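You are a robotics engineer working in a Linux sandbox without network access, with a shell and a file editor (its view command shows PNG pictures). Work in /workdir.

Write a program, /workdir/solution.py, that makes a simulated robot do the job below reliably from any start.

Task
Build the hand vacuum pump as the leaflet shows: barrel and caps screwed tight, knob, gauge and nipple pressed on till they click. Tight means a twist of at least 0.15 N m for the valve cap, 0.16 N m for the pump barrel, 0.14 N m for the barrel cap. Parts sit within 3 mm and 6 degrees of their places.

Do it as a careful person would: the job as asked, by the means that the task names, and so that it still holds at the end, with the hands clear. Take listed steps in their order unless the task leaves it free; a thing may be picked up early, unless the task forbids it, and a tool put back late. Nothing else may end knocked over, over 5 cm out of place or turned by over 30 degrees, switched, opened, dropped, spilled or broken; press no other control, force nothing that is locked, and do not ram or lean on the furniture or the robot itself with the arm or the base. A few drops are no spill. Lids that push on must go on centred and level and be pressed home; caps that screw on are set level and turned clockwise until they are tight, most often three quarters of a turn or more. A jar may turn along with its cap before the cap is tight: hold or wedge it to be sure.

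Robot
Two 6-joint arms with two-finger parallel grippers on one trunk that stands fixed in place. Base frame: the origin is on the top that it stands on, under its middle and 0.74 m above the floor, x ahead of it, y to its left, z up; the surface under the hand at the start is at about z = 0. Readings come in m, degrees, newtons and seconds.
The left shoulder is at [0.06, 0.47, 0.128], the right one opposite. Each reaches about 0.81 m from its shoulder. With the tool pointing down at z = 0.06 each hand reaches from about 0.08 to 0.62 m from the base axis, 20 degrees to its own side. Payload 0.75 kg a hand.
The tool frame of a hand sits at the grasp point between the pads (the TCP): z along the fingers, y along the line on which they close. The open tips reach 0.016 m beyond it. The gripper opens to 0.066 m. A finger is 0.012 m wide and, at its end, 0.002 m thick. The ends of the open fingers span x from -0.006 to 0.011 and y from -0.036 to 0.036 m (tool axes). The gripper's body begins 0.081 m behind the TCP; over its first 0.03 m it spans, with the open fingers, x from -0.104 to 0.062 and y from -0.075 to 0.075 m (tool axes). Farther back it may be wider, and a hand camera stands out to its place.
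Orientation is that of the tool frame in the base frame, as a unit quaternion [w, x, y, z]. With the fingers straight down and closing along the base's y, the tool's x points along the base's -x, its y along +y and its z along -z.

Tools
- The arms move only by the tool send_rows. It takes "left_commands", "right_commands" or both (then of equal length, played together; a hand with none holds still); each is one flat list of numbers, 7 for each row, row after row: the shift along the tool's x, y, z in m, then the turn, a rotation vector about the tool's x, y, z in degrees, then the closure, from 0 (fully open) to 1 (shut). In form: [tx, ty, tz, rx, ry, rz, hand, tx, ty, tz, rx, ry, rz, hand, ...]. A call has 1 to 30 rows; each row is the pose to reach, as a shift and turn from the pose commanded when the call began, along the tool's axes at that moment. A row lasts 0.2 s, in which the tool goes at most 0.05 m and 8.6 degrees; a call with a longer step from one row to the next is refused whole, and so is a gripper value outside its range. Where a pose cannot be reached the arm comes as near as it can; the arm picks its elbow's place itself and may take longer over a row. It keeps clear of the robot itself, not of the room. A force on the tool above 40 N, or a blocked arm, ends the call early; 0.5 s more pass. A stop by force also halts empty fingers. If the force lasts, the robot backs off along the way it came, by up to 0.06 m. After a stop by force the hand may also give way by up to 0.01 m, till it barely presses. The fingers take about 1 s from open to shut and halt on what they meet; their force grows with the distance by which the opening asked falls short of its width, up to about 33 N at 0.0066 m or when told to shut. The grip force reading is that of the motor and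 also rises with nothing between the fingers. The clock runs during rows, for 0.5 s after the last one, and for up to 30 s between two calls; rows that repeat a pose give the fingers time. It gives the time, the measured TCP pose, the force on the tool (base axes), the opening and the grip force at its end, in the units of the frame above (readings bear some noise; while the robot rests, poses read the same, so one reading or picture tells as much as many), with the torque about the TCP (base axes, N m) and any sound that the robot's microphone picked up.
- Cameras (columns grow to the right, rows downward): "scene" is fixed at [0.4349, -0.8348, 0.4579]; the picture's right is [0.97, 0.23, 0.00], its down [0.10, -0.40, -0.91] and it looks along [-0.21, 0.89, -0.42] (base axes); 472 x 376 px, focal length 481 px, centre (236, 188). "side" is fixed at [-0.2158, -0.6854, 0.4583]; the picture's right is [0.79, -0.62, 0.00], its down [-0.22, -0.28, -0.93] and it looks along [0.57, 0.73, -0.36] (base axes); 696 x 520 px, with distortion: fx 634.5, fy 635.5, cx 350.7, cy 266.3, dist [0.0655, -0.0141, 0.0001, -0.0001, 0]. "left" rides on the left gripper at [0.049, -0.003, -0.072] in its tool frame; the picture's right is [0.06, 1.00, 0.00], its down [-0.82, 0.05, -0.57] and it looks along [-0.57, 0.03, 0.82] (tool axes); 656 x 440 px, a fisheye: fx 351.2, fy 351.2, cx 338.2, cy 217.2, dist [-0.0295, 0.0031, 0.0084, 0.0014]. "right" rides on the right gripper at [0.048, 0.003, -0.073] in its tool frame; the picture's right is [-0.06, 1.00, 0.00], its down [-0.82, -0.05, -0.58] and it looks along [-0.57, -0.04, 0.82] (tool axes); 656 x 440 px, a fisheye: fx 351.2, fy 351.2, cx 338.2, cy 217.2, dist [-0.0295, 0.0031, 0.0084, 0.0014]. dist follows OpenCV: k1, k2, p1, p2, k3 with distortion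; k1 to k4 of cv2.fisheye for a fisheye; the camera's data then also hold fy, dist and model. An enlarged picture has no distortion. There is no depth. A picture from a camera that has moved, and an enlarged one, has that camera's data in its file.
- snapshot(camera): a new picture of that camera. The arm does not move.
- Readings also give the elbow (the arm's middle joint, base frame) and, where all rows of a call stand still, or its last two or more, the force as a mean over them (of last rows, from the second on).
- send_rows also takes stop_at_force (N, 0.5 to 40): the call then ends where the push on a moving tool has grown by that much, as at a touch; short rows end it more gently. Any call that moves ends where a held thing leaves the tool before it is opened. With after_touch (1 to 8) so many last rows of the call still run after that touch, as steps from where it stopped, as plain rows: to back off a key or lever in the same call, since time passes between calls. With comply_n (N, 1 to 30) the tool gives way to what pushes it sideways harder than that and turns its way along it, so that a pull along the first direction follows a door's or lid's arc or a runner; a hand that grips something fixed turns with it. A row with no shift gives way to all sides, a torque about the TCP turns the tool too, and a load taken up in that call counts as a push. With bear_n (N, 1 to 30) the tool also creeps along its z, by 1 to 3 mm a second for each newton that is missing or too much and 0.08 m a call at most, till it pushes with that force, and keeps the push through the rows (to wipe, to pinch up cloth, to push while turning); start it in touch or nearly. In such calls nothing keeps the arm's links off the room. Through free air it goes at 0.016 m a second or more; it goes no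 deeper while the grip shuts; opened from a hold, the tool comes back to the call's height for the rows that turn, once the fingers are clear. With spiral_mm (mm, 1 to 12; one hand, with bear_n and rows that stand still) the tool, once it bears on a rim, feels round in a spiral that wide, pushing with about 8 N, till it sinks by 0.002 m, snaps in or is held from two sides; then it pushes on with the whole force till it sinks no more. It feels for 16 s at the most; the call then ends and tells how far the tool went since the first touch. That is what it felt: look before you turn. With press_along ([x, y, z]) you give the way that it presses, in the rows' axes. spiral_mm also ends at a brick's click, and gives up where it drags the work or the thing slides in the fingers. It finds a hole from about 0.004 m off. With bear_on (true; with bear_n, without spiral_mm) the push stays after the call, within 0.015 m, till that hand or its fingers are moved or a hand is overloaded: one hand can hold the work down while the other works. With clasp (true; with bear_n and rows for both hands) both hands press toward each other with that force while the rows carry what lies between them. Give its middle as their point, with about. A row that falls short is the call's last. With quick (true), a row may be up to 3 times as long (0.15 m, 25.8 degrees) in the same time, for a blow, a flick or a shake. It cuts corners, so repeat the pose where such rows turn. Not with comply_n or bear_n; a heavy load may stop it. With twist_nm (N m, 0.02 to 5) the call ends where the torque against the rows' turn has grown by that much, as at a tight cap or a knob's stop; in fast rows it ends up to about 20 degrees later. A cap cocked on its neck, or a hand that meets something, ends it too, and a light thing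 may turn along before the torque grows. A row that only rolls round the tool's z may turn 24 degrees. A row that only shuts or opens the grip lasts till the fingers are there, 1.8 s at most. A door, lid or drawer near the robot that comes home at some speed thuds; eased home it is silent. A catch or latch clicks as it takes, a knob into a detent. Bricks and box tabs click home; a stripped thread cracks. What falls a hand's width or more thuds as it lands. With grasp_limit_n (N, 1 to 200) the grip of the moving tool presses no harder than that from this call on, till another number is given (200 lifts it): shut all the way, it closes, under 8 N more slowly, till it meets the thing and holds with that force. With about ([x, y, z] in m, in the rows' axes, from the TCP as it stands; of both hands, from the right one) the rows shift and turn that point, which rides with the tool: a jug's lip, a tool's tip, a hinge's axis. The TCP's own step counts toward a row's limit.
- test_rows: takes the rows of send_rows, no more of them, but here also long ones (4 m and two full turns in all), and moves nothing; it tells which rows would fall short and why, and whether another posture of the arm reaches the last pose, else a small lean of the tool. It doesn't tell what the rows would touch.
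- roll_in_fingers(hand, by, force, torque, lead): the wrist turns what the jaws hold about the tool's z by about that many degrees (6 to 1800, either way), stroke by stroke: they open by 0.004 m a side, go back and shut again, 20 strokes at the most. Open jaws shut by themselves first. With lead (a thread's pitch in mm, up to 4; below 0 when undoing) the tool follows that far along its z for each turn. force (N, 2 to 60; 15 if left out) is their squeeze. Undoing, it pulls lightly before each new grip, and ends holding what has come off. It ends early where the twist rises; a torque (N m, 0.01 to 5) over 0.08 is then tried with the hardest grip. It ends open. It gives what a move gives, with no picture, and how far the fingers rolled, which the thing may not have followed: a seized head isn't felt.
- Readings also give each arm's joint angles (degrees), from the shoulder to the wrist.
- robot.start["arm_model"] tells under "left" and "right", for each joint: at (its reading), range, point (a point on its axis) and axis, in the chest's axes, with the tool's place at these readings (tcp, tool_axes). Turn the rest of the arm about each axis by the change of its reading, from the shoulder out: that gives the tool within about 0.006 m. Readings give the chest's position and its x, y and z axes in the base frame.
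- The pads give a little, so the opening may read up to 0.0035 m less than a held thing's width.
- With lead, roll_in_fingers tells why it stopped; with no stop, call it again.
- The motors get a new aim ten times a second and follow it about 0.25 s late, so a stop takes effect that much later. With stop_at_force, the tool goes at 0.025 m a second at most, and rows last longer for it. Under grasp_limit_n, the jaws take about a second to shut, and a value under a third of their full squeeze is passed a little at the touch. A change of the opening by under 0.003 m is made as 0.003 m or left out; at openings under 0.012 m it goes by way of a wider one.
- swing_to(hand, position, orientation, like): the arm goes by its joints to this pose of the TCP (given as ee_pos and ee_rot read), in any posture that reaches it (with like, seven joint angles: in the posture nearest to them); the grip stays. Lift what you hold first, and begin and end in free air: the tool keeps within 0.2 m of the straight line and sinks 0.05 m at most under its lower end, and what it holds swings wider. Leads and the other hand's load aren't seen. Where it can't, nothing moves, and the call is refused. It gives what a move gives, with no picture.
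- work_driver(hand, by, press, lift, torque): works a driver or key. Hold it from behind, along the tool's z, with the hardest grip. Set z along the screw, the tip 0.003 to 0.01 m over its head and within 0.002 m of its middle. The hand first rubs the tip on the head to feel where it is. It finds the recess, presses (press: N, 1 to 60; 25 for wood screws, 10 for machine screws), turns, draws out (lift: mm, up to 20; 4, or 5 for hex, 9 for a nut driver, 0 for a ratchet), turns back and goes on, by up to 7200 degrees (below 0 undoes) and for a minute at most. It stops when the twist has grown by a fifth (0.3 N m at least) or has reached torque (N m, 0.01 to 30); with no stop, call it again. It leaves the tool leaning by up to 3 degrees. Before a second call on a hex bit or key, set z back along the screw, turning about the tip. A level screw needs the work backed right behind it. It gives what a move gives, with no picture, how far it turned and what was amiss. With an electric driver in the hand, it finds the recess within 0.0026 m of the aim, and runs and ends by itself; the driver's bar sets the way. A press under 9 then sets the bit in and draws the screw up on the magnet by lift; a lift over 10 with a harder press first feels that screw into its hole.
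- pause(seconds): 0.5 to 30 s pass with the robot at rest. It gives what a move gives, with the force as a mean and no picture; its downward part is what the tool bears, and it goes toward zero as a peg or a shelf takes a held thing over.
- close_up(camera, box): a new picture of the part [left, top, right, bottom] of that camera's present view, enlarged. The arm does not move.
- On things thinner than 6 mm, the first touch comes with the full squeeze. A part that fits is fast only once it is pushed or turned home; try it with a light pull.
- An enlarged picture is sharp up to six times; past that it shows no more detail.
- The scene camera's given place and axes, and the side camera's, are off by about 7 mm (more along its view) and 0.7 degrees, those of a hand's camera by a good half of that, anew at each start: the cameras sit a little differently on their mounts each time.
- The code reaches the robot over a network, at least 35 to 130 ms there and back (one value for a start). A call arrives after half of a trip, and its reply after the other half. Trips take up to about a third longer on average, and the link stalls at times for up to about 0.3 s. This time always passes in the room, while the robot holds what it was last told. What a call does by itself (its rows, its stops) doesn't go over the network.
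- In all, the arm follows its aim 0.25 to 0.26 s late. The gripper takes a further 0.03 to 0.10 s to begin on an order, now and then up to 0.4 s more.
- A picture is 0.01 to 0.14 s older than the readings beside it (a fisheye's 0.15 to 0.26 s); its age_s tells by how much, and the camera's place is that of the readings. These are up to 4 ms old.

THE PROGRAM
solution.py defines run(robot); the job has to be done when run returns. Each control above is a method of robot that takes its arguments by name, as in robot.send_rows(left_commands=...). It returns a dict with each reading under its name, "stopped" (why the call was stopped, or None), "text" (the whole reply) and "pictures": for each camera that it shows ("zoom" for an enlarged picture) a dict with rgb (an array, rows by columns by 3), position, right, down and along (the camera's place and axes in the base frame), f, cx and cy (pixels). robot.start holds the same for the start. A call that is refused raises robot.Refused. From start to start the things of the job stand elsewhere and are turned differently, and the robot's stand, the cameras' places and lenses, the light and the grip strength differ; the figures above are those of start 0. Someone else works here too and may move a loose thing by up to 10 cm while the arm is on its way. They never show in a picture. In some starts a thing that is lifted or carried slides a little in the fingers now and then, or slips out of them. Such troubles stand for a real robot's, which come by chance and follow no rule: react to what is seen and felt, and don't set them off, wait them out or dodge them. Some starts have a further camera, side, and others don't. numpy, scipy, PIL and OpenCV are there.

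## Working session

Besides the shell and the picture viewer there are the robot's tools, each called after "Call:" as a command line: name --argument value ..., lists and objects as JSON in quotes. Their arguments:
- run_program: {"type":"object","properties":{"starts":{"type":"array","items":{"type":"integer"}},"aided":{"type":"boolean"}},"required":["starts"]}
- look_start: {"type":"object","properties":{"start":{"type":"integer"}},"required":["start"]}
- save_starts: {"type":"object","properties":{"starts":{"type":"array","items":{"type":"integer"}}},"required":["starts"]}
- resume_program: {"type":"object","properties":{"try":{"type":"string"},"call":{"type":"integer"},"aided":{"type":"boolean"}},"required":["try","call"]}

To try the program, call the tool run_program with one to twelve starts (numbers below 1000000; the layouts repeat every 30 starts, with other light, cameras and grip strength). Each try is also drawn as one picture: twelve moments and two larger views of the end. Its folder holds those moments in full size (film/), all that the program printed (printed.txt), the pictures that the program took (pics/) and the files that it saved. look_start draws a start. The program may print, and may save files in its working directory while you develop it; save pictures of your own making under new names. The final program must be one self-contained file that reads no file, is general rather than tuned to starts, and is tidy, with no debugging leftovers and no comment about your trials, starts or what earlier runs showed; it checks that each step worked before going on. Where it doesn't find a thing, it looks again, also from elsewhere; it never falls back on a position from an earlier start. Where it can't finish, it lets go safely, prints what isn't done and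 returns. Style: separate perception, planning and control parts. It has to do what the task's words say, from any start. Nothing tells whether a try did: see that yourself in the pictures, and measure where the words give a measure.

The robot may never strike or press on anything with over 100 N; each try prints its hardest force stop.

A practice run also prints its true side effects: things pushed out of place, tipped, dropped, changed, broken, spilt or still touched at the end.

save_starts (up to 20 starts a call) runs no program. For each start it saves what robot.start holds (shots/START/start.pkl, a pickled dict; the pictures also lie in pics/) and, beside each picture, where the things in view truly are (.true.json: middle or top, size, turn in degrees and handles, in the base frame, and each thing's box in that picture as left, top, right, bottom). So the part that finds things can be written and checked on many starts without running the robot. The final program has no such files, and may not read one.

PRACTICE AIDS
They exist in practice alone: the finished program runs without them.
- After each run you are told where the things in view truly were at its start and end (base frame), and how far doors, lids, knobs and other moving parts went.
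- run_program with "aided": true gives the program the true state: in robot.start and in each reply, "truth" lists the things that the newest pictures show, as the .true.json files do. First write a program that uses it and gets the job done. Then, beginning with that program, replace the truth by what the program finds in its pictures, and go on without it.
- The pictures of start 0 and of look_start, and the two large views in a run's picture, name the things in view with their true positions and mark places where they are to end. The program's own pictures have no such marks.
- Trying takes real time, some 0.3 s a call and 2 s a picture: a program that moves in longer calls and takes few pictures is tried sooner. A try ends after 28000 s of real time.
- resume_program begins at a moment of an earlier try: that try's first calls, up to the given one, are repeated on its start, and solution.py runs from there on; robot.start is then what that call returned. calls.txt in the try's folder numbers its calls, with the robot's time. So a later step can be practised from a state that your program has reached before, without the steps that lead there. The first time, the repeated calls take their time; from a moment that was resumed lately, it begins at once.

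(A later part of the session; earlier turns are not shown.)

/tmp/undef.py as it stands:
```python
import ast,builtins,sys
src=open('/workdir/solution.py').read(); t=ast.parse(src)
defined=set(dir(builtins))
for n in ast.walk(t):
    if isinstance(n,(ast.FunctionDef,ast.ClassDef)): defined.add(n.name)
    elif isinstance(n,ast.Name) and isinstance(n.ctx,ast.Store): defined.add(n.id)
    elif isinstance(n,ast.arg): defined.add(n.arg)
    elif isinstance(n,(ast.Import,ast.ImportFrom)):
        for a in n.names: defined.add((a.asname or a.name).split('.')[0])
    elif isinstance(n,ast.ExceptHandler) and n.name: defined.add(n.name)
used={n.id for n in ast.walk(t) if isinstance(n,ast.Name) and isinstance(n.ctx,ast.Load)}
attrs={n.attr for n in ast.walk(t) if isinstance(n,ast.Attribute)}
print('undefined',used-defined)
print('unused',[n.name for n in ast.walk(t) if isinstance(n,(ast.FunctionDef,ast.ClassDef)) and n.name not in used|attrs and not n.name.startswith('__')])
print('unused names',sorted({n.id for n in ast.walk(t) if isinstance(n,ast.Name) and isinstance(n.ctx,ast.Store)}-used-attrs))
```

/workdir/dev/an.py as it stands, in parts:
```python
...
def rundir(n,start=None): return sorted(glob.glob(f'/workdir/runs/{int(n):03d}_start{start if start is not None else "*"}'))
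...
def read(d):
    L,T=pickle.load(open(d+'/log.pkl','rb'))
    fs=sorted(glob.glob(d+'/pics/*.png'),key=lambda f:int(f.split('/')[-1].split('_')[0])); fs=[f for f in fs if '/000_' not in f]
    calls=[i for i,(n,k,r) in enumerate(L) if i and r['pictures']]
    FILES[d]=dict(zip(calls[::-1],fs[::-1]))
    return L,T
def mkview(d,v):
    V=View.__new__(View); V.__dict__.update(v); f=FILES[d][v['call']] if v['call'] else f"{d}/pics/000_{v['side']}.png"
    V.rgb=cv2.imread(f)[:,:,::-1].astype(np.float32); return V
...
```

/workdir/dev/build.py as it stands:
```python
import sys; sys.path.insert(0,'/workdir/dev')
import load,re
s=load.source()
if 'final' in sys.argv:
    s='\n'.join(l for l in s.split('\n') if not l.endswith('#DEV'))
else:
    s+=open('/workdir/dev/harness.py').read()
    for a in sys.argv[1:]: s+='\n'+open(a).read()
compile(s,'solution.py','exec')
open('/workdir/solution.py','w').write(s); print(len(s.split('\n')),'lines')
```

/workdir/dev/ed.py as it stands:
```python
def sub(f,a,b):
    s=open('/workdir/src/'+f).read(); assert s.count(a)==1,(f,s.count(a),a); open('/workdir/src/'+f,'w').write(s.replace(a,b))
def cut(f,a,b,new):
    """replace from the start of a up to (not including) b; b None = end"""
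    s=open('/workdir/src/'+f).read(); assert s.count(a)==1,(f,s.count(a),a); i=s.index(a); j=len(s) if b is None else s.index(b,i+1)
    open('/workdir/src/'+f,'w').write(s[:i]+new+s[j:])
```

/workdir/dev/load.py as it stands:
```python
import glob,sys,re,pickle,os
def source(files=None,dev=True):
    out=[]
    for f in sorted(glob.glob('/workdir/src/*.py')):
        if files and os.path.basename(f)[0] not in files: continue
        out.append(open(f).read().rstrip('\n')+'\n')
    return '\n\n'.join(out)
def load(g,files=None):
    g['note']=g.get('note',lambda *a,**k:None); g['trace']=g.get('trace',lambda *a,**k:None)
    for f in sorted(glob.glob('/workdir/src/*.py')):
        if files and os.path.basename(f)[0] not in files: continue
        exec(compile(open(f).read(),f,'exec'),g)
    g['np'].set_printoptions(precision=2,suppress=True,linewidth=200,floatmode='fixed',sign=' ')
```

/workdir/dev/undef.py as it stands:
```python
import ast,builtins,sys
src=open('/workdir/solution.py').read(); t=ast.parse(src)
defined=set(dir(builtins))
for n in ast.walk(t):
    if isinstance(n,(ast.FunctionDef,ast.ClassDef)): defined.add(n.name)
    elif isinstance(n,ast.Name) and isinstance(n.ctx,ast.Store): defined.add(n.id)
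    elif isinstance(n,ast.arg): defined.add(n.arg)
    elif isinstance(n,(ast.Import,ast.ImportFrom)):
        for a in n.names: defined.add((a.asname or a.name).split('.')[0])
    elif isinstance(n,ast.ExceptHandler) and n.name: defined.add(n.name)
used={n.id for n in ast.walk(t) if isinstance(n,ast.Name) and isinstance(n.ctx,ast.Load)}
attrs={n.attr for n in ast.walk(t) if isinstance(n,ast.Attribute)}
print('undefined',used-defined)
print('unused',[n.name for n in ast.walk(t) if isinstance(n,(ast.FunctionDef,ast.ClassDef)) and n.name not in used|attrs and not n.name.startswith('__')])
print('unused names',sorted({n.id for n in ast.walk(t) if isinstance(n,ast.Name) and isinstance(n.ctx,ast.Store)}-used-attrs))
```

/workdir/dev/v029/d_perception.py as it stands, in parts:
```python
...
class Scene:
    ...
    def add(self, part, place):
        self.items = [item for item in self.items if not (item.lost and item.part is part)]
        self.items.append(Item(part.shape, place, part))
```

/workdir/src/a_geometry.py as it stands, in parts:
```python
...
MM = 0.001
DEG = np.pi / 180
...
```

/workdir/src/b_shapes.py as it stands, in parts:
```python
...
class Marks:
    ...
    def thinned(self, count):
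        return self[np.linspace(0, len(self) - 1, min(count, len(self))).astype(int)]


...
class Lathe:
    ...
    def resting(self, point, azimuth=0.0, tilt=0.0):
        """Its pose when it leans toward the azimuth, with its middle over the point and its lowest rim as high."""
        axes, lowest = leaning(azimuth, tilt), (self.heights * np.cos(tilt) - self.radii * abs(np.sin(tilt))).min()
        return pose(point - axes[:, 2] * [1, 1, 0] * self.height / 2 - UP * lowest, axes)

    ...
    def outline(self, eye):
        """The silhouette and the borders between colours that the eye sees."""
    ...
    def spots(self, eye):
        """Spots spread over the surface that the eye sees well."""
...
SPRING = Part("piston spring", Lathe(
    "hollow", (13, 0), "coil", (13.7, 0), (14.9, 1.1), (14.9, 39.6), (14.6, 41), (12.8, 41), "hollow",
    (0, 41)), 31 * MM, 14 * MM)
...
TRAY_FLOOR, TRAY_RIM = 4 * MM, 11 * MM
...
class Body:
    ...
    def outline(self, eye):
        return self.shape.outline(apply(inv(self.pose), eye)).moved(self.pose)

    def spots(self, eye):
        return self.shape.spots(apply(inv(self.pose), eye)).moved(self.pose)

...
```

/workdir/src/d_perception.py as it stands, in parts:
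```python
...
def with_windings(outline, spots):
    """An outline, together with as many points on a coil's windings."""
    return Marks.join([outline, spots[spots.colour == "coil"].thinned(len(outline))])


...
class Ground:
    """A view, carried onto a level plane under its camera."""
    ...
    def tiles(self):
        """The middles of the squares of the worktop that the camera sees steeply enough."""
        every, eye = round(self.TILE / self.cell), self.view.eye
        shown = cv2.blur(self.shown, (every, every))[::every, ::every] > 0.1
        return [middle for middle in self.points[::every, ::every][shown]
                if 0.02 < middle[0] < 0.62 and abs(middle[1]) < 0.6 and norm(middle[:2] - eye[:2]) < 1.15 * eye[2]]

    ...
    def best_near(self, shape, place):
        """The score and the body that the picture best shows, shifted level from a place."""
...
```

```bash
cd /workdir; grep -n "with_windings\|expected_grain" src/*.py; grep -n "def appearance" -A5 src/d_perception.py; grep -n "np.cross(UP, out), UP" src/b_shapes.py; ls runs | tail -3
```

```text
src/d_perception.py:144:def with_windings(outline, spots):
src/d_perception.py:149:def expected_grain(view, marks):
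src/d_perception.py:161:    outline = with_windings(outline, spots)
src/d_perception.py:164:    edges = (grain * expected_grain(view, outline).T).sum(1).mean()
src/d_perception.py:223:        grain, expected = sample(self.grain, self.cells(outline.points)), expected_grain(self.view, outline)
239:def appearance(shape, slant, remoteness):
240-    """A few outline points and spots of a body, at a slant in steps of 4 degrees and a distance in steps of 10 %."""
241-    eye = np.exp(0.1 * remoteness) * np.array([np.sin(slant * 4 * DEG), 0, np.cos(slant * 4 * DEG)])
242-    return shape.outline(eye).thinned(56), shape.spots(eye).thinned(24)
243-
244-
132:                found.append(Marks.of(points, np.cross(UP, out), UP, colour)[self.faces(band, out, points, eye) > 0.45])
034_start139
034_start140
034_start141
```

```bash
cd /workdir/dev; export OMP_NUM_THREADS=1; cat > sp2.py <<'EOF'
from an import *
import an
old=appearance
@functools.cache
def new(shape,slant,remoteness):
    o,s=old(shape,slant,remoteness); return with_windings(o,s),s
G=Ground.best_near.__globals__
for run,st in [(32,107),(32,121),(34,137),(34,132),(29,77)]:
    d=rundir(run,st)[0]; L,T=read(d); done=set(); lastwide=None
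    for kind,i,k in T:
        if kind=='fit' and k['view']['fisheye'] is not None: lastwide=k['view']
        if kind=='examine' and abs(k['height']-SPRING.shape.height)<1e-6 and lastwide['call'] not in done:
            t=[t for t in L[lastwide['call']][2].get('truth',[]) or [] if t['name']=='piston spring']
            if not t: continue
            done.add(lastwide['call']); v=mkview(d,lastwide); t=t[0]
            g=Ground(v,TRAY_FLOOR,MM); tiles=g.tiles()
            if t['tilt']<5 and len(done)>2: continue
            places=[SPRING.shape.resting(tile,*s) for tile in tiles for s in ([(0,0)] if t['tilt']<5 else [(a,np.pi/2) for a in np.arange(0,180,15)*DEG])]
            out=[]
            for f in (old,new):
                G['appearance']=f
                r=[g.best_near(SPRING.shape,p) for p in places]
                e=np.array([norm((b.middle-t['centre'])[:2]) for s,b in r]); s=np.array([s for s,b in r])
                out+=['true %.2f false %.2f'%(s[e<0.02].max(initial=0),s[e>0.04].max(initial=0))]
            print(st,lastwide['call'],'tilt',t['tilt'],'dist %.2f'%norm(v.eye-t['centre']),out,flush=True)
EOF
timeout 560 python3 sp2.py
```

```text
107 31 tilt 0 dist 0.29 ['true 0.00 false 0.45', 'true 0.00 false 0.44']
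107 40 tilt 0 dist 0.29 ['true 0.90 false 0.54', 'true 0.87 false 0.58']
107 404 tilt 90 dist 0.25 ['true 0.00 false 0.38', 'true 0.00 false 0.29']
107 410 tilt 90 dist 0.30 ['true 0.34 false 0.44', 'true 0.31 false 0.31']
107 415 tilt 90 dist 0.34 ['true 0.20 false 0.42', 'true 0.14 false 0.37']
107 420 tilt 90 dist 0.29 ['true 0.00 false 0.40', 'true 0.00 false 0.32']
107 425 tilt 90 dist 0.28 ['true 0.57 false 0.49', 'true 0.57 false 0.38']
107 438 tilt 90 dist 0.42 ['true 0.00 false 0.52', 'true 0.00 false 0.39']
107 451 tilt 90 dist 0.24 ['true 0.00 false 0.47', 'true 0.00 false 0.35']
107 462 tilt 90 dist 0.30 ['true 0.00 false 0.58', 'true 0.00 false 0.41']
107 467 tilt 90 dist 0.26 ['true 0.00 false 0.44', 'true 0.00 false 0.28']
107 472 tilt 90 dist 0.35 ['true 0.00 false 0.57', 'true 0.00 false 0.41']
107 483 tilt 90 dist 0.25 ['true 0.00 false 0.48', 'true 0.00 false 0.33']
107 493 tilt 90 dist 0.29 ['true 0.00 false 0.47', 'true 0.00 false 0.36']
107 497 tilt 90 dist 0.29 ['true 0.00 false 0.48', 'true 0.00 false 0.30']
107 502 tilt 90 dist 0.37 ['true 0.00 false 0.49', 'true 0.00 false 0.39']
107 509 tilt 90 dist 0.27 ['true 0.00 false 0.49', 'true 0.00 false 0.32']
107 521 tilt 90 dist 0.29 ['true 0.00 false 0.39', 'true 0.00 false 0.26']
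107 525 tilt 90 dist 0.30 ['true 0.00 false 0.44', 'true 0.00 false 0.30']
107 530 tilt 90 dist 0.36 ['true 0.00 false 0.48', 'true 0.00 false 0.37']
107 539 tilt 90 dist 0.27 ['true 0.00 false 0.47', 'true 0.00 false 0.31']
107 549 tilt 90 dist 0.29 ['true 0.00 false 0.40', 'true 0.00 false 0.25']
107 553 tilt 90 dist 0.30 ['true 0.00 false 0.44', 'true 0.00 false 0.30']
107 558 tilt 90 dist 0.37 ['true 0.00 false 0.48', 'true 0.00 false 0.46']
107 567 tilt 90 dist 0.27 ['true 0.00 false 0.48', 'true 0.00 false 0.31']
107 577 tilt 90 dist 0.29 ['true 0.00 false 0.47', 'true 0.00 false 0.36']
107 581 tilt 90 dist 0.30 ['true 0.00 false 0.44', 'true 0.00 false 0.30']
107 586 tilt 90 dist 0.37 ['true 0.00 false 0.49', 'true 0.00 false 0.39']
107 595 tilt 90 dist 0.27 ['true 0.00 false 0.48', 'true 0.00 false 0.31']
107 607 tilt 90 dist 0.29 ['true 0.00 false 0.48', 'true 0.00 false 0.36']
107 611 tilt 90 dist 0.29 ['true 0.00 false 0.45', 'true 0.00 false 0.30']
121 35 tilt 0 dist 0.28 ['true 0.93 false 0.43', 'true 0.93 false 0.46']
121 556 tilt 0 dist 0.14 ['true 0.87 false 0.40', 'true 0.86 false 0.39']
121 574 tilt 90 dist 0.15 ['true 0.25 false 0.53', 'true 0.32 false 0.42']
121 580 tilt 90 dist 0.20 ['true 0.39 false 0.43', 'true 0.42 false 0.33']
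121 585 tilt 90 dist 0.21 ['true 0.40 false 0.46', 'true 0.37 false 0.40']
121 590 tilt 90 dist 0.20 ['true 0.45 false 0.57', 'true 0.41 false 0.39']
121 595 tilt 90 dist 0.21 ['true 0.47 false 0.49', 'true 0.56 false 0.42']
121 604 tilt 90 dist 0.25 ['true 0.54 false 0.41', 'true 0.54 false 0.38']
121 614 tilt 90 dist 0.14 ['true 0.30 false 0.37', 'true 0.35 false 0.26']
121 619 tilt 90 dist 0.22 ['true 0.47 false 0.53', 'true 0.56 false 0.38']
121 628 tilt 90 dist 0.23 ['true 0.54 false 0.43', 'true 0.59 false 0.37']
121 642 tilt 90 dist 0.14 ['true 0.30 false 0.36', 'true 0.41 false 0.25']
121 647 tilt 90 dist 0.22 ['true 0.50 false 0.49', 'true 0.59 false 0.38']
121 657 tilt 90 dist 0.14 ['true 0.27 false 0.39', 'true 0.36 false 0.28']
121 662 tilt 90 dist 0.24 ['true 0.40 false 0.54', 'true 0.47 false 0.40']
137 41 tilt 0 dist 0.30 ['true 0.92 false 0.56', 'true 0.92 false 0.56']
137 338 tilt 0 dist 0.16 ['true 0.78 false 0.41', 'true 0.77 false 0.40']
137 513 tilt 90 dist 0.42 ['true 0.00 false 0.46', 'true 0.00 false 0.33']
137 518 tilt 90 dist 0.48 ['true 0.00 false 0.62', 'true 0.00 false 0.45']
137 523 tilt 90 dist 0.43 ['true 0.00 false 0.63', 'true 0.00 false 0.46']
137 528 tilt 90 dist 0.36 ['true 0.00 false 0.48', 'true 0.00 false 0.37']
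137 541 tilt 90 dist 0.33 ['true 0.00 false 0.46', 'true 0.00 false 0.32']
132 32 tilt 0 dist 0.28 ['true 0.51 false 0.48', 'true 0.46 false 0.54']
132 368 tilt 0 dist 0.15 ['true 0.73 false 0.36', 'true 0.79 false 0.34']
132 401 tilt 20 dist 0.08 ['true 0.28 false 0.44', 'true 0.23 false 0.31']
77 33 tilt 0 dist 0.29 ['true 0.00 false 0.47', 'true 0.00 false 0.47']
77 44 tilt 0 dist 0.30 ['true 0.87 false 0.56', 'true 0.90 false 0.63']
```

```bash
cd /workdir/dev; cat > e6.py <<'EOF'
from ed import *
sub('d_perception.py','''    return shape.outline(eye).thinned(56), shape.spots(eye).thinned(24)
''','''    spots = shape.spots(eye).thinned(24)
    return with_windings(shape.outline(eye).thinned(56), spots), spots
''')
EOF
PYTHONPATH=. python3 e6.py; cd ..; python3 dev/build.py final; python3 dev/undef.py; python3 dev/build.py; awk 'length>120 && !/#DEV/ {print FILENAME": "FNR": "length}' src/*.py
```

```text
2039 lines
undefined set()
unused ['run']
unused names ['_']
2122 lines
src/d_perception.py: 220: 124
src/d_perception.py: 300: 122
src/d_perception.py: 419: 122
src/e_planning.py: 214: 122
src/e_planning.py: 230: 122
src/e_planning.py: 310: 124
src/g_job.py: 137: 122
src/g_job.py: 147: 124
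src/g_job.py: 300: 122
```

Call:
run_program --starts '[142,143,144,145,146,147,148,149,150,151,152,153]' --aided true

```text
start 142: the program ran to its end; ended at 1106 s after 722 calls; force stops 0; side effects: none; picture: runs/035_start142/film.png
truly, at the start (base frame, m): pump foot middle [0.404, -0.12, 0.018], turned -108.0 degrees; air filter middle [0.27, 0.092, 0.017], turned -90.0 degrees; inlet valve middle [0.358, 0.092, 0.017], turned -90.0 degrees; outlet valve middle [0.446, 0.092, 0.017], turned -90.0 degrees; piston spring middle [0.27, -0.332, 0.025], turned -90.0 degrees; piston middle [0.446, -0.332, 0.041], turned -90.0 degrees; valve cap middle [0.275, 0.216, 0.019], turned 100.0 degrees; valve cap middle [0.358, 0.188, 0.019], turned -90.0 degrees; pump barrel middle [0.446, -0.428, 0.049], turned -90.0 degrees; barrel cap middle [0.358, -0.428, 0.014], turned -90.0 degrees; pump knob middle [0.358, -0.332, 0.021], turned -90.0 degrees; vacuum gauge middle [0.27, -0.428, 0.019], turned -90.0 degrees; hose nipple middle [0.446, 0.188, 0.021], turned -90.0 degrees; pump valve tray middle [0.37, 0.14, 0.006], turned -90.0 degrees; hand pump leaflet middle [0.627, 0.16, 0.133], turned -90.0 degrees; pump barrel tray middle [0.37, -0.38, 0.006], turned -90.0 degrees
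truly, at the end (base frame, m): pump foot middle [0.404, -0.12, 0.018], turned -107.0 degrees; air filter middle [0.422, -0.126, 0.031], turned -47.0 degrees; outlet valve middle [0.405, -0.192, 0.031], turned -57.0 degrees; piston spring middle [0.421, -0.126, 0.055], turned -92.0 degrees; piston middle [0.422, -0.125, 0.113], turned -7.0 degrees; valve cap middle [0.405, -0.192, 0.034], turned 83.0 degrees; valve cap middle [0.446, -0.062, 0.034], turned -90.0 degrees; pump barrel middle [0.422, -0.126, 0.063], turned 44.0 degrees; barrel cap middle [0.422, -0.126, 0.106], turned -53.0 degrees; pump knob middle [0.422, -0.125, 0.153], turned -12.0 degrees; vacuum gauge middle [0.357, -0.147, 0.039], turned 77.0 degrees; hose nipple middle [0.38, -0.073, 0.042], turned -62.0 degrees; pump barrel tray middle [0.37, -0.38, 0.006], turned -90.0 degrees; dishcloth middle [0.323, -0.72, 0.018], its own corners [[0.313, -0.633, 0.003], [0.255, -0.756, 0.001], [0.365, -0.816, 0.001], [0.408, -0.606, 0.001]], 29% lying open; pump valve tray middle [0.37, 0.14, 0.006], turned -90.0 degrees

start 143: the program ran to its end; ended at 1036 s after 702 calls; force stops 0; side effects: none; picture: runs/035_start143/film.png
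truly, at the start (base frame, m): pump foot middle [0.311, -0.022, 0.018], turned -32.0 degrees; air filter middle [0.214, 0.187, 0.017], turned -86.0 degrees; inlet valve middle [0.302, 0.193, 0.017], turned -86.0 degrees; outlet valve middle [0.39, 0.199, 0.017], turned -86.0 degrees; piston spring middle [0.22, -0.232, 0.025], turned -90.0 degrees; piston middle [0.396, -0.232, 0.041], turned -90.0 degrees; valve cap middle [0.193, 0.233, 0.019], turned 110.0 degrees; valve cap middle [0.295, 0.289, 0.019], turned -86.0 degrees; pump barrel middle [0.396, -0.328, 0.049], turned -90.0 degrees; barrel cap middle [0.308, -0.328, 0.014], turned -90.0 degrees; pump knob middle [0.308, -0.232, 0.021], turned -90.0 degrees; vacuum gauge middle [0.22, -0.328, 0.019], turned -90.0 degrees; hose nipple middle [0.383, 0.295, 0.021], turned -86.0 degrees; pump valve tray middle [0.311, 0.242, 0.006], turned -86.0 degrees; pump barrel tray middle [0.32, -0.28, 0.006], turned -90.0 degrees; hand pump leaflet middle [0.577, 0.26, 0.133], turned -90.0 degrees
truly, at the end (base frame, m): pump foot middle [0.309, -0.022, 0.018], turned -31.0 degrees; air filter middle [0.319, -0.006, 0.031], turned -106.0 degrees; inlet valve middle [0.263, 0.031, 0.031], turned -78.0 degrees; outlet valve middle [0.379, -0.038, 0.031], turned -176.0 degrees; piston spring middle [0.319, -0.007, 0.055], turned -109.0 degrees; piston middle [0.319, -0.006, 0.113], turned -65.0 degrees; valve cap middle [0.262, 0.032, 0.034], turned 103.0 degrees; valve cap middle [0.379, -0.037, 0.034], turned -140.0 degrees; pump barrel middle [0.319, -0.006, 0.063], turned -42.0 degrees; barrel cap middle [0.319, -0.006, 0.106], turned -81.0 degrees; pump knob middle [0.319, -0.006, 0.153], turned -74.0 degrees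; vacuum gauge middle [0.325, -0.075, 0.039], turned 133.0 degrees; hose nipple middle [0.258, -0.035, 0.042], turned -176.0 degrees; dishcloth middle [0.273, -0.62, 0.018], its own corners [[0.263, -0.533, 0.003], [0.205, -0.656, 0.001], [0.315, -0.716, 0.001], [0.358, -0.506, 0.001]], 29% lying open; pump barrel tray middle [0.32, -0.28, 0.006], turned -90.0 degrees; pump valve tray middle [0.311, 0.242, 0.006], turned -86.0 degrees

start 144: the program ran to its end; ended at 224 s after 137 calls; force stops 1, the hardest at 55 N; side effects: none; picture: runs/035_start144/film.png
truly, at the start (base frame, m): pump foot middle [0.401, -0.051, 0.018], turned -88.0 degrees; air filter middle [0.22, 0.192, 0.017], turned -90.0 degrees; inlet valve middle [0.308, 0.192, 0.017], turned -90.0 degrees; outlet valve middle [0.396, 0.192, 0.017], turned -90.0 degrees; piston spring middle [0.212, -0.239, 0.025], turned -89.0 degrees; piston middle [0.388, -0.237, 0.041], turned -89.0 degrees; valve cap middle [0.225, 0.243, 0.019], turned 60.0 degrees; valve cap middle [0.308, 0.288, 0.019], turned -90.0 degrees; pump barrel middle [0.389, -0.333, 0.049], turned -89.0 degrees; barrel cap middle [0.301, -0.334, 0.014], turned -89.0 degrees; pump knob middle [0.3, -0.238, 0.021], turned -89.0 degrees; vacuum gauge middle [0.213, -0.335, 0.019], turned -89.0 degrees; hose nipple middle [0.396, 0.288, 0.021], turned -90.0 degrees; pump valve tray middle [0.32, 0.24, 0.006], turned -90.0 degrees; hand pump leaflet middle [0.577, 0.26, 0.133], turned -90.0 degrees; pump barrel tray middle [0.313, -0.286, 0.006], turned -89.0 degrees
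truly, at the end (base frame, m): pump foot middle [0.401, -0.051, 0.018], turned -88.0 degrees; air filter middle [0.218, 0.191, 0.017], turned -90.0 degrees; inlet valve middle [0.306, 0.191, 0.017], turned -90.0 degrees; outlet valve middle [0.394, 0.192, 0.017], turned -90.0 degrees; piston spring middle [0.212, -0.239, 0.025], turned -89.0 degrees; piston middle [0.388, -0.237, 0.041], turned -89.0 degrees; valve cap middle [0.222, 0.242, 0.019], turned 60.0 degrees; valve cap middle [0.305, 0.287, 0.019], turned -90.0 degrees; pump barrel middle [0.389, -0.333, 0.049], turned -89.0 degrees; barrel cap middle [0.301, -0.334, 0.014], turned -89.0 degrees; pump knob middle [0.3, -0.238, 0.021], turned -89.0 degrees; vacuum gauge middle [0.213, -0.335, 0.019], turned -89.0 degrees; hose nipple middle [0.393, 0.288, 0.021], turned -90.0 degrees; dishcloth middle [0.273, -0.62, 0.018], its own corners [[0.263, -0.533, 0.003], [0.205, -0.656, 0.001], [0.315, -0.716, 0.001], [0.358, -0.506, 0.001]], 29% lying open; pump barrel tray middle [0.313, -0.286, 0.006], turned -89.0 degrees; pump valve tray middle [0.317, 0.239, 0.006], turned -90.0 degrees
Stopped, since the left arm didn't get where it was sent.  Not done: inlet valve, outlet valve, valve cap, valve cap, air filter, piston spring, pump barrel, piston, barrel cap, pump knob, hose nipple, vacuum gauge.

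start 145: the program ran to its end; ended at 1273 s after 882 calls; force stops 0; side effects: none; picture: runs/035_start145/film.png
truly, at the start (base frame, m): pump foot middle [0.35, 0.011, 0.018], turned 36.0 degrees; air filter middle [0.254, 0.208, 0.017], turned -90.0 degrees; inlet valve middle [0.342, 0.207, 0.017], turned -90.0 degrees; outlet valve middle [0.43, 0.207, 0.017], turned -90.0 degrees; piston spring middle [0.27, -0.182, 0.025], turned -90.0 degrees; piston middle [0.446, -0.182, 0.041], turned -90.0 degrees; valve cap middle [0.251, 0.34, 0.019], turned -106.0 degrees; valve cap middle [0.343, 0.303, 0.019], turned -90.0 degrees; pump barrel middle [0.446, -0.278, 0.049], turned -90.0 degrees; barrel cap middle [0.358, -0.278, 0.014], turned -90.0 degrees; pump knob middle [0.358, -0.182, 0.021], turned -90.0 degrees; vacuum gauge middle [0.27, -0.278, 0.019], turned -90.0 degrees; hose nipple middle [0.431, 0.303, 0.021], turned -90.0 degrees; pump valve tray middle [0.354, 0.255, 0.006], turned -90.0 degrees; pump barrel tray middle [0.37, -0.23, 0.006], turned -90.0 degrees; hand pump leaflet middle [0.625, 0.331, 0.133], turned -88.0 degrees
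truly, at the end (base frame, m): pump foot middle [0.35, 0.012, 0.018], turned 36.0 degrees; air filter middle [0.339, 0.027, 0.031], turned -84.0 degrees; inlet valve middle [0.282, -0.01, 0.031], turned -104.0 degrees; outlet valve middle [0.392, 0.07, 0.031], turned 174.0 degrees; piston spring middle [0.339, 0.026, 0.055], turned -42.0 degrees; piston middle [0.339, 0.027, 0.113], turned -76.0 degrees; valve cap middle [0.392, 0.07, 0.034], turned -141.0 degrees; valve cap middle [0.282, -0.01, 0.034], turned 158.0 degrees; pump barrel middle [0.339, 0.027, 0.063], turned -103.0 degrees; barrel cap middle [0.339, 0.027, 0.106], turned -56.0 degrees; pump knob middle [0.339, 0.027, 0.153], turned -73.0 degrees; vacuum gauge middle [0.404, 0.005, 0.039], turned 172.0 degrees; hose nipple middle [0.341, -0.041, 0.042], turned -7.0 degrees; dishcloth middle [0.323, -0.57, 0.018], its own corners [[0.313, -0.483, 0.003], [0.255, -0.606, 0.001], [0.365, -0.666, 0.001], [0.408, -0.456, 0.001]], 29% lying open; pump valve tray middle [0.355, 0.255, 0.006], turned -90.0 degrees; pump barrel tray middle [0.37, -0.23, 0.006], turned -90.0 degrees

start 146: the program ran to its end; ended at 174 s after 117 calls; force stops 0; side effects: none; picture: runs/035_start146/film.png
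truly, at the start (base frame, m): pump foot middle [0.376, -0.064, 0.018], turned -104.0 degrees; air filter middle [0.22, 0.142, 0.017], turned -90.0 degrees; inlet valve middle [0.308, 0.142, 0.017], turned -90.0 degrees; outlet valve middle [0.396, 0.142, 0.017], turned -90.0 degrees; piston spring middle [0.22, -0.282, 0.025], turned -90.0 degrees; piston middle [0.396, -0.282, 0.041], turned -90.0 degrees; valve cap middle [0.123, 0.195, 0.015], turned 169.0 degrees; valve cap middle [0.308, 0.238, 0.019], turned -90.0 degrees; pump barrel middle [0.396, -0.378, 0.049], turned -90.0 degrees; barrel cap middle [0.308, -0.378, 0.014], turned -90.0 degrees; pump knob middle [0.308, -0.282, 0.021], turned -90.0 degrees; vacuum gauge middle [0.22, -0.378, 0.019], turned -90.0 degrees; hose nipple middle [0.396, 0.238, 0.021], turned -90.0 degrees; pump valve tray middle [0.32, 0.19, 0.006], turned -90.0 degrees; hand pump leaflet middle [0.577, 0.21, 0.133], turned -90.0 degrees; pump barrel tray middle [0.32, -0.33, 0.006], turned -90.0 degrees
truly, at the end (base frame, m): pump foot middle [0.376, -0.064, 0.018], turned -104.0 degrees; air filter middle [0.22, 0.142, 0.017], turned -90.0 degrees; inlet valve middle [0.308, 0.142, 0.017], turned -90.0 degrees; outlet valve middle [0.396, 0.142, 0.017], turned -90.0 degrees; piston spring middle [0.22, -0.282, 0.025], turned -90.0 degrees; piston middle [0.396, -0.282, 0.041], turned -90.0 degrees; valve cap middle [0.123, 0.195, 0.015], turned 169.0 degrees; valve cap middle [0.308, 0.238, 0.019], turned -90.0 degrees; pump barrel middle [0.396, -0.378, 0.049], turned -90.0 degrees; barrel cap middle [0.308, -0.378, 0.014], turned -90.0 degrees; pump knob middle [0.308, -0.282, 0.021], turned -90.0 degrees; vacuum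 gauge middle [0.22, -0.378, 0.019], turned -90.0 degrees; hose nipple middle [0.396, 0.238, 0.021], turned -90.0 degrees; pump barrel tray middle [0.32, -0.33, 0.006], turned -90.0 degrees; dishcloth middle [0.272, -0.671, 0.018], its own corners [[0.263, -0.583, 0.003], [0.205, -0.706, 0.001], [0.315, -0.766, 0.001], [0.358, -0.557, 0.001]], 29% lying open; pump valve tray middle [0.32, 0.19, 0.006], turned -90.0 degrees
Stopped, since no arm can stand the inlet valve up.  Not done: inlet valve, outlet valve, valve cap, valve cap, air filter, piston spring, pump barrel, piston, barrel cap, pump knob, hose nipple, vacuum gauge.

start 147: the program ran to its end; ended at 1086 s after 734 calls; force stops 0; side effects: none; picture: runs/035_start147/film.png
truly, at the start (base frame, m): pump foot middle [0.279, -0.028, 0.018], turned -122.0 degrees; air filter middle [0.214, 0.197, 0.017], turned -91.0 degrees; inlet valve middle [0.302, 0.196, 0.017], turned -91.0 degrees; outlet valve middle [0.389, 0.194, 0.017], turned -91.0 degrees; piston spring middle [0.22, -0.232, 0.025], turned -90.0 degrees; piston middle [0.396, -0.232, 0.041], turned -90.0 degrees; valve cap middle [0.118, 0.232, 0.015], turned 83.0 degrees; valve cap middle [0.303, 0.292, 0.019], turned -91.0 degrees; pump barrel middle [0.396, -0.328, 0.049], turned -90.0 degrees; barrel cap middle [0.308, -0.328, 0.014], turned -90.0 degrees; pump knob middle [0.308, -0.232, 0.021], turned -90.0 degrees; vacuum gauge middle [0.22, -0.328, 0.019], turned -90.0 degrees; hose nipple middle [0.391, 0.29, 0.021], turned -91.0 degrees; pump barrel tray middle [0.32, -0.28, 0.006], turned -90.0 degrees; pump valve tray middle [0.314, 0.244, 0.006], turned -91.0 degrees; hand pump leaflet middle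 [0.577, 0.26, 0.133], turned -90.0 degrees
truly, at the end (base frame, m): pump foot middle [0.28, -0.028, 0.018], turned -122.0 degrees; air filter middle [0.296, -0.038, 0.031], turned -75.0 degrees; inlet valve middle [0.335, 0.017, 0.031], turned -149.0 degrees; outlet valve middle [0.263, -0.098, 0.031], turned -104.0 degrees; piston spring middle [0.296, -0.039, 0.055], turned -85.0 degrees; piston middle [0.296, -0.038, 0.113], turned -69.0 degrees; valve cap middle [0.335, 0.018, 0.034], turned 43.0 degrees; valve cap middle [0.263, -0.098, 0.034], turned -126.0 degrees; pump barrel middle [0.296, -0.038, 0.063], turned -6.0 degrees; barrel cap middle [0.296, -0.038, 0.106], turned -77.0 degrees; pump knob middle [0.296, -0.038, 0.153], turned -72.0 degrees; vacuum gauge middle [0.227, -0.043, 0.039], turned 7.0 degrees; hose nipple middle [0.268, 0.024, 0.042], turned 143.0 degrees; dishcloth middle [0.273, -0.62, 0.018], its own corners [[0.263, -0.533, 0.003], [0.205, -0.656, 0.001], [0.315, -0.716, 0.001], [0.358, -0.506, 0.001]], 29% lying open; pump barrel tray middle [0.32, -0.28, 0.006], turned -90.0 degrees; pump valve tray middle [0.314, 0.244, 0.006], turned -91.0 degrees

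start 148: the program ran to its end; ended at 1070 s after 716 calls; force stops 0; side effects: none; picture: runs/035_start148/film.png
truly, at the start (base frame, m): pump foot middle [0.274, -0.054, 0.018], turned 55.0 degrees; air filter middle [0.199, 0.156, 0.017], turned -94.0 degrees; inlet valve middle [0.287, 0.149, 0.017], turned -94.0 degrees; outlet valve middle [0.374, 0.143, 0.017], turned -94.0 degrees; piston spring middle [0.216, -0.285, 0.025], turned -89.0 degrees; piston middle [0.392, -0.283, 0.041], turned -89.0 degrees; valve cap middle [0.128, 0.197, 0.015], turned -89.0 degrees; valve cap middle [0.294, 0.245, 0.019], turned -94.0 degrees; pump barrel middle [0.393, -0.379, 0.049], turned -89.0 degrees; barrel cap middle [0.305, -0.38, 0.014], turned -89.0 degrees; pump knob middle [0.304, -0.284, 0.021], turned -89.0 degrees; vacuum gauge middle [0.217, -0.381, 0.019], turned -89.0 degrees; hose nipple middle [0.381, 0.239, 0.021], turned -94.0 degrees; pump valve tray middle [0.302, 0.196, 0.006], turned -94.0 degrees; hand pump leaflet middle [0.579, 0.216, 0.133], turned -89.0 degrees; pump barrel tray middle [0.316, -0.332, 0.006], turned -89.0 degrees
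truly, at the end (base frame, m): pump foot middle [0.274, -0.054, 0.018], turned 55.0 degrees; air filter middle [0.258, -0.043, 0.032], turned -108.0 degrees; inlet valve middle [0.217, -0.097, 0.031], turned -94.0 degrees; outlet valve middle [0.294, 0.015, 0.031], turned -162.0 degrees; piston spring middle [0.258, -0.043, 0.055], turned -123.0 degrees; piston middle [0.258, -0.043, 0.113], turned -84.0 degrees; valve cap middle [0.216, -0.097, 0.034], turned -72.0 degrees; valve cap middle [0.293, 0.015, 0.034], turned 167.0 degrees; pump barrel middle [0.258, -0.043, 0.063], turned -111.0 degrees; barrel cap middle [0.258, -0.043, 0.106], turned -94.0 degrees; pump knob middle [0.258, -0.043, 0.153], turned -91.0 degrees; vacuum gauge middle [0.327, -0.042, 0.039], turned -131.0 degrees; hose nipple middle [0.283, -0.106, 0.042], turned -35.0 degrees; pump barrel tray middle [0.316, -0.332, 0.006], turned -89.0 degrees; dishcloth middle [0.273, -0.67, 0.018], its own corners [[0.263, -0.583, 0.003], [0.205, -0.706, 0.001], [0.315, -0.766, 0.001], [0.358, -0.556, 0.001]], 29% lying open; pump valve tray middle [0.302, 0.196, 0.006], turned -94.0 degrees

start 149: the program ran to its end; ended at 272 s after 162 calls; force stops 1, the hardest at 68 N; side effects: none; picture: runs/035_start149/film.png
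truly, at the start (base frame, m): pump foot middle [0.323, -0.003, 0.018], turned 111.0 degrees; air filter middle [0.203, 0.204, 0.017], turned -93.0 degrees; inlet valve middle [0.291, 0.198, 0.017], turned -93.0 degrees; outlet valve middle [0.379, 0.193, 0.017], turned -93.0 degrees; piston spring middle [0.22, -0.232, 0.025], turned -90.0 degrees; piston middle [0.396, -0.232, 0.041], turned -90.0 degrees; valve cap middle [0.184, 0.266, 0.019], turned -7.0 degrees; valve cap middle [0.297, 0.294, 0.019], turned -93.0 degrees; pump barrel middle [0.396, -0.328, 0.049], turned -90.0 degrees; barrel cap middle [0.308, -0.328, 0.014], turned -90.0 degrees; pump knob middle [0.308, -0.232, 0.021], turned -90.0 degrees; vacuum gauge middle [0.22, -0.328, 0.019], turned -90.0 degrees; hose nipple middle [0.385, 0.289, 0.021], turned -93.0 degrees; pump barrel tray middle [0.32, -0.28, 0.006], turned -90.0 degrees; pump valve tray middle [0.306, 0.246, 0.006], turned -93.0 degrees; hand pump leaflet middle [0.581, 0.247, 0.133], turned -91.0 degrees
truly, at the end (base frame, m): pump foot middle [0.323, -0.003, 0.018], turned 111.0 degrees; air filter middle [0.203, 0.204, 0.017], turned -93.0 degrees; inlet valve middle [0.291, 0.198, 0.017], turned -93.0 degrees; outlet valve middle [0.379, 0.193, 0.017], turned -93.0 degrees; piston spring middle [0.22, -0.232, 0.025], turned -90.0 degrees; piston middle [0.396, -0.232, 0.041], turned -90.0 degrees; valve cap middle [0.184, 0.266, 0.019], turned -7.0 degrees; valve cap middle [0.297, 0.294, 0.019], turned -93.0 degrees; pump barrel middle [0.396, -0.328, 0.049], turned -90.0 degrees; barrel cap middle [0.308, -0.328, 0.014], turned -90.0 degrees; pump knob middle [0.308, -0.232, 0.021], turned -90.0 degrees; vacuum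 gauge middle [0.22, -0.328, 0.019], turned -90.0 degrees; hose nipple middle [0.385, 0.289, 0.021], turned -93.0 degrees; dishcloth middle [0.273, -0.62, 0.018], its own corners [[0.263, -0.533, 0.003], [0.205, -0.656, 0.001], [0.315, -0.716, 0.001], [0.358, -0.506, 0.001]], 29% lying open; pump barrel tray middle [0.32, -0.28, 0.006], turned -90.0 degrees; pump valve tray middle [0.306, 0.246, 0.006], turned -93.0 degrees
Stopped, since no arm can stand the inlet valve up.  Not done: inlet valve, outlet valve, valve cap, valve cap, air filter, piston spring, pump barrel, piston, barrel cap, pump knob, hose nipple, vacuum gauge.

start 150: the program ran to its end; ended at 1252 s after 785 calls; force stops 0; side effects: none; picture: runs/035_start150/film.png
truly, at the start (base frame, m): pump foot middle [0.449, -0.039, 0.018], turned 88.0 degrees; air filter middle [0.261, 0.16, 0.017], turned -91.0 degrees; inlet valve middle [0.349, 0.157, 0.017], turned -91.0 degrees; outlet valve middle [0.437, 0.155, 0.017], turned -91.0 degrees; piston spring middle [0.27, -0.232, 0.025], turned -90.0 degrees; piston middle [0.446, -0.232, 0.041], turned -90.0 degrees; valve cap middle [0.303, 0.365, 0.015], turned 157.0 degrees; valve cap middle [0.351, 0.253, 0.019], turned -91.0 degrees; pump barrel middle [0.446, -0.328, 0.049], turned -90.0 degrees; barrel cap middle [0.358, -0.328, 0.014], turned -90.0 degrees; pump knob middle [0.358, -0.232, 0.021], turned -90.0 degrees; vacuum gauge middle [0.27, -0.328, 0.019], turned -90.0 degrees; hose nipple middle [0.439, 0.251, 0.021], turned -91.0 degrees; pump valve tray middle [0.362, 0.205, 0.006], turned -91.0 degrees; pump barrel tray middle [0.37, -0.28, 0.006], turned -90.0 degrees; hand pump leaflet middle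 [0.627, 0.26, 0.133], turned -90.0 degrees
truly, at the end (base frame, m): pump foot middle [0.449, -0.039, 0.018], turned 88.0 degrees; air filter middle [0.43, -0.038, 0.031], turned -47.0 degrees; inlet valve middle [0.424, -0.106, 0.031], turned -77.0 degrees; outlet valve middle [0.429, 0.029, 0.031], turned -133.0 degrees; piston spring middle [0.431, -0.039, 0.055], turned -137.0 degrees; piston middle [0.43, -0.039, 0.113], turned -98.0 degrees; valve cap middle [0.429, 0.029, 0.034], turned 80.0 degrees; valve cap middle [0.424, -0.106, 0.034], turned 61.0 degrees; pump barrel middle [0.43, -0.039, 0.063], turned -78.0 degrees; barrel cap middle [0.43, -0.039, 0.106], turned -62.0 degrees; pump knob middle [0.43, -0.039, 0.153], turned -79.0 degrees; vacuum gauge middle [0.488, -0.001, 0.039], turned -92.0 degrees; hose nipple middle [0.485, -0.079, 0.042], turned -100.0 degrees; dishcloth middle [0.322, -0.621, 0.018], its own corners [[0.313, -0.533, 0.003], [0.255, -0.656, 0.001], [0.365, -0.716, 0.001], [0.408, -0.507, 0.001]], 29% lying open; pump barrel tray middle [0.37, -0.28, 0.006], turned -90.0 degrees; pump valve tray middle [0.362, 0.205, 0.006], turned -91.0 degrees

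start 151: the program ran to its end; ended at 1055 s after 712 calls; force stops 0; side effects: none; picture: runs/035_start151/film.png
truly, at the start (base frame, m): pump foot middle [0.343, -0.104, 0.018], turned -22.0 degrees; air filter middle [0.27, 0.142, 0.017], turned -90.0 degrees; inlet valve middle [0.358, 0.142, 0.017], turned -90.0 degrees; outlet valve middle [0.446, 0.142, 0.017], turned -90.0 degrees; piston spring middle [0.27, -0.282, 0.025], turned -90.0 degrees; piston middle [0.446, -0.282, 0.041], turned -90.0 degrees; valve cap middle [0.275, 0.332, 0.015], turned -14.0 degrees; valve cap middle [0.358, 0.238, 0.019], turned -90.0 degrees; pump barrel middle [0.446, -0.378, 0.049], turned -90.0 degrees; barrel cap middle [0.358, -0.378, 0.014], turned -90.0 degrees; pump knob middle [0.358, -0.282, 0.021], turned -90.0 degrees; vacuum gauge middle [0.27, -0.378, 0.019], turned -90.0 degrees; hose nipple middle [0.446, 0.238, 0.021], turned -90.0 degrees; pump valve tray middle [0.37, 0.19, 0.006], turned -90.0 degrees; pump barrel tray middle [0.37, -0.33, 0.006], turned -90.0 degrees; hand pump leaflet middle [0.627, 0.21, 0.133], turned -90.0 degrees
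truly, at the end (base frame, m): pump foot middle [0.343, -0.104, 0.018], turned -22.0 degrees; air filter middle [0.35, -0.085, 0.031], turned -125.0 degrees; inlet valve middle [0.289, -0.057, 0.031], turned -86.0 degrees; outlet valve middle [0.415, -0.109, 0.031], turned -77.0 degrees; piston spring middle [0.35, -0.086, 0.055], turned -99.0 degrees; piston middle [0.351, -0.086, 0.113], turned -65.0 degrees; valve cap middle [0.415, -0.108, 0.034], turned -31.0 degrees; valve cap middle [0.289, -0.057, 0.034], turned -116.0 degrees; pump barrel middle [0.35, -0.086, 0.063], turned -69.0 degrees; barrel cap middle [0.35, -0.086, 0.106], turned -55.0 degrees; pump knob middle [0.351, -0.086, 0.153], turned -69.0 degrees; vacuum gauge middle [0.366, -0.153, 0.039], turned 162.0 degrees; hose nipple middle [0.294, -0.124, 0.042], turned -37.0 degrees; pump barrel tray middle [0.37, -0.33, 0.006], turned -90.0 degrees; dishcloth middle [0.323, -0.67, 0.018], its own corners [[0.313, -0.583, 0.003], [0.255, -0.706, 0.001], [0.365, -0.766, 0.001], [0.408, -0.556, 0.001]], 29% lying open; pump valve tray middle [0.37, 0.19, 0.006], turned -90.0 degrees

start 152: the program ran to its end; ended at 1361 s after 930 calls; force stops 0; side effects: none; picture: runs/035_start152/film.png
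truly, at the start (base frame, m): pump foot middle [0.381, -0.114, 0.018], turned 57.0 degrees; air filter middle [0.27, 0.092, 0.017], turned -90.0 degrees; inlet valve middle [0.358, 0.092, 0.017], turned -90.0 degrees; outlet valve middle [0.446, 0.092, 0.017], turned -90.0 degrees; piston spring middle [0.27, -0.332, 0.025], turned -90.0 degrees; piston middle [0.446, -0.332, 0.041], turned -90.0 degrees; valve cap middle [0.248, 0.278, 0.015], turned 17.0 degrees; valve cap middle [0.358, 0.188, 0.019], turned -90.0 degrees; pump barrel middle [0.446, -0.428, 0.049], turned -90.0 degrees; barrel cap middle [0.358, -0.428, 0.014], turned -90.0 degrees; pump knob middle [0.358, -0.332, 0.021], turned -90.0 degrees; vacuum gauge middle [0.27, -0.428, 0.019], turned -90.0 degrees; hose nipple middle [0.446, 0.188, 0.021], turned -90.0 degrees; pump valve tray middle [0.37, 0.14, 0.006], turned -90.0 degrees; pump barrel tray middle [0.37, -0.38, 0.006], turned -90.0 degrees; hand pump leaflet middle [0.627, 0.16, 0.133], turned -90.0 degrees
truly, at the end (base frame, m): pump foot middle [0.381, -0.114, 0.018], turned 56.0 degrees; air filter middle [0.366, -0.103, 0.031], turned -167.0 degrees; outlet valve middle [0.4, -0.045, 0.031], turned -82.0 degrees; piston spring middle [0.365, -0.104, 0.055], turned -65.0 degrees; piston middle [0.365, -0.104, 0.113], turned -102.0 degrees; valve cap middle [0.399, -0.045, 0.034], turned 144.0 degrees; valve cap middle [0.324, -0.158, 0.034], turned -135.0 degrees; pump barrel middle [0.365, -0.104, 0.063], turned -98.0 degrees; barrel cap middle [0.365, -0.104, 0.106], turned -90.0 degrees; pump knob middle [0.365, -0.104, 0.153], turned -105.0 degrees; vacuum gauge middle [0.434, -0.101, 0.039], turned -137.0 degrees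; hose nipple middle [0.391, -0.166, 0.042], turned 9.0 degrees; pump barrel tray middle [0.37, -0.38, 0.006], turned -90.0 degrees; dishcloth middle [0.323, -0.72, 0.018], its own corners [[0.313, -0.633, 0.003], [0.255, -0.756, 0.001], [0.365, -0.816, 0.001], [0.408, -0.606, 0.001]], 29% lying open; pump valve tray middle [0.37, 0.14, 0.006], turned -90.0 degrees

start 153: the program ran to its end; ended at 1023 s after 699 calls; force stops 0; side effects: none; picture: runs/035_start153/film.png
truly, at the start (base frame, m): pump foot middle [0.284, 0.041, 0.018], turned -53.0 degrees; air filter middle [0.22, 0.242, 0.017], turned -90.0 degrees; inlet valve middle [0.308, 0.242, 0.017], turned -90.0 degrees; outlet valve middle [0.396, 0.242, 0.017], turned -90.0 degrees; piston spring middle [0.22, -0.182, 0.025], turned -90.0 degrees; piston middle [0.396, -0.182, 0.041], turned -90.0 degrees; valve cap middle [0.124, 0.286, 0.015], turned 42.0 degrees; valve cap middle [0.308, 0.338, 0.019], turned -90.0 degrees; pump barrel middle [0.396, -0.278, 0.049], turned -90.0 degrees; barrel cap middle [0.308, -0.278, 0.014], turned -90.0 degrees; pump knob middle [0.308, -0.182, 0.021], turned -90.0 degrees; vacuum gauge middle [0.22, -0.278, 0.019], turned -90.0 degrees; hose nipple middle [0.396, 0.338, 0.021], turned -90.0 degrees; pump valve tray middle [0.32, 0.29, 0.006], turned -90.0 degrees; hand pump leaflet middle [0.577, 0.31, 0.133], turned -90.0 degrees; pump barrel tray middle [0.32, -0.23, 0.006], turned -90.0 degrees
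truly, at the end (base frame, m): pump foot middle [0.284, 0.041, 0.018], turned -53.0 degrees; air filter middle [0.3, 0.052, 0.031], turned -136.0 degrees; inlet valve middle [0.262, 0.109, 0.031], turned -119.0 degrees; outlet valve middle [0.344, 0.0, 0.031], turned -175.0 degrees; piston spring middle [0.299, 0.051, 0.055], turned -85.0 degrees; piston middle [0.299, 0.052, 0.113], turned -55.0 degrees; valve cap middle [0.262, 0.11, 0.034], turned 45.0 degrees; valve cap middle [0.343, 0.0, 0.034], turned 148.0 degrees; pump barrel middle [0.299, 0.053, 0.063], turned -52.0 degrees; barrel cap middle [0.299, 0.053, 0.106], turned -58.0 degrees; pump knob middle [0.299, 0.052, 0.153], turned 146.0 degrees; vacuum gauge middle [0.278, -0.013, 0.039], turned -105.0 degrees; hose nipple middle [0.231, 0.05, 0.042], turned -146.0 degrees; dishcloth middle [0.272, -0.571, 0.018], its own corners [[0.263, -0.483, 0.003], [0.205, -0.606, 0.001], [0.315, -0.666, 0.001], [0.358, -0.457, 0.001]], 29% lying open; pump valve tray middle [0.32, 0.29, 0.006], turned -90.0 degrees; pump barrel tray middle [0.32, -0.23, 0.006], turned -90.0 degrees
```

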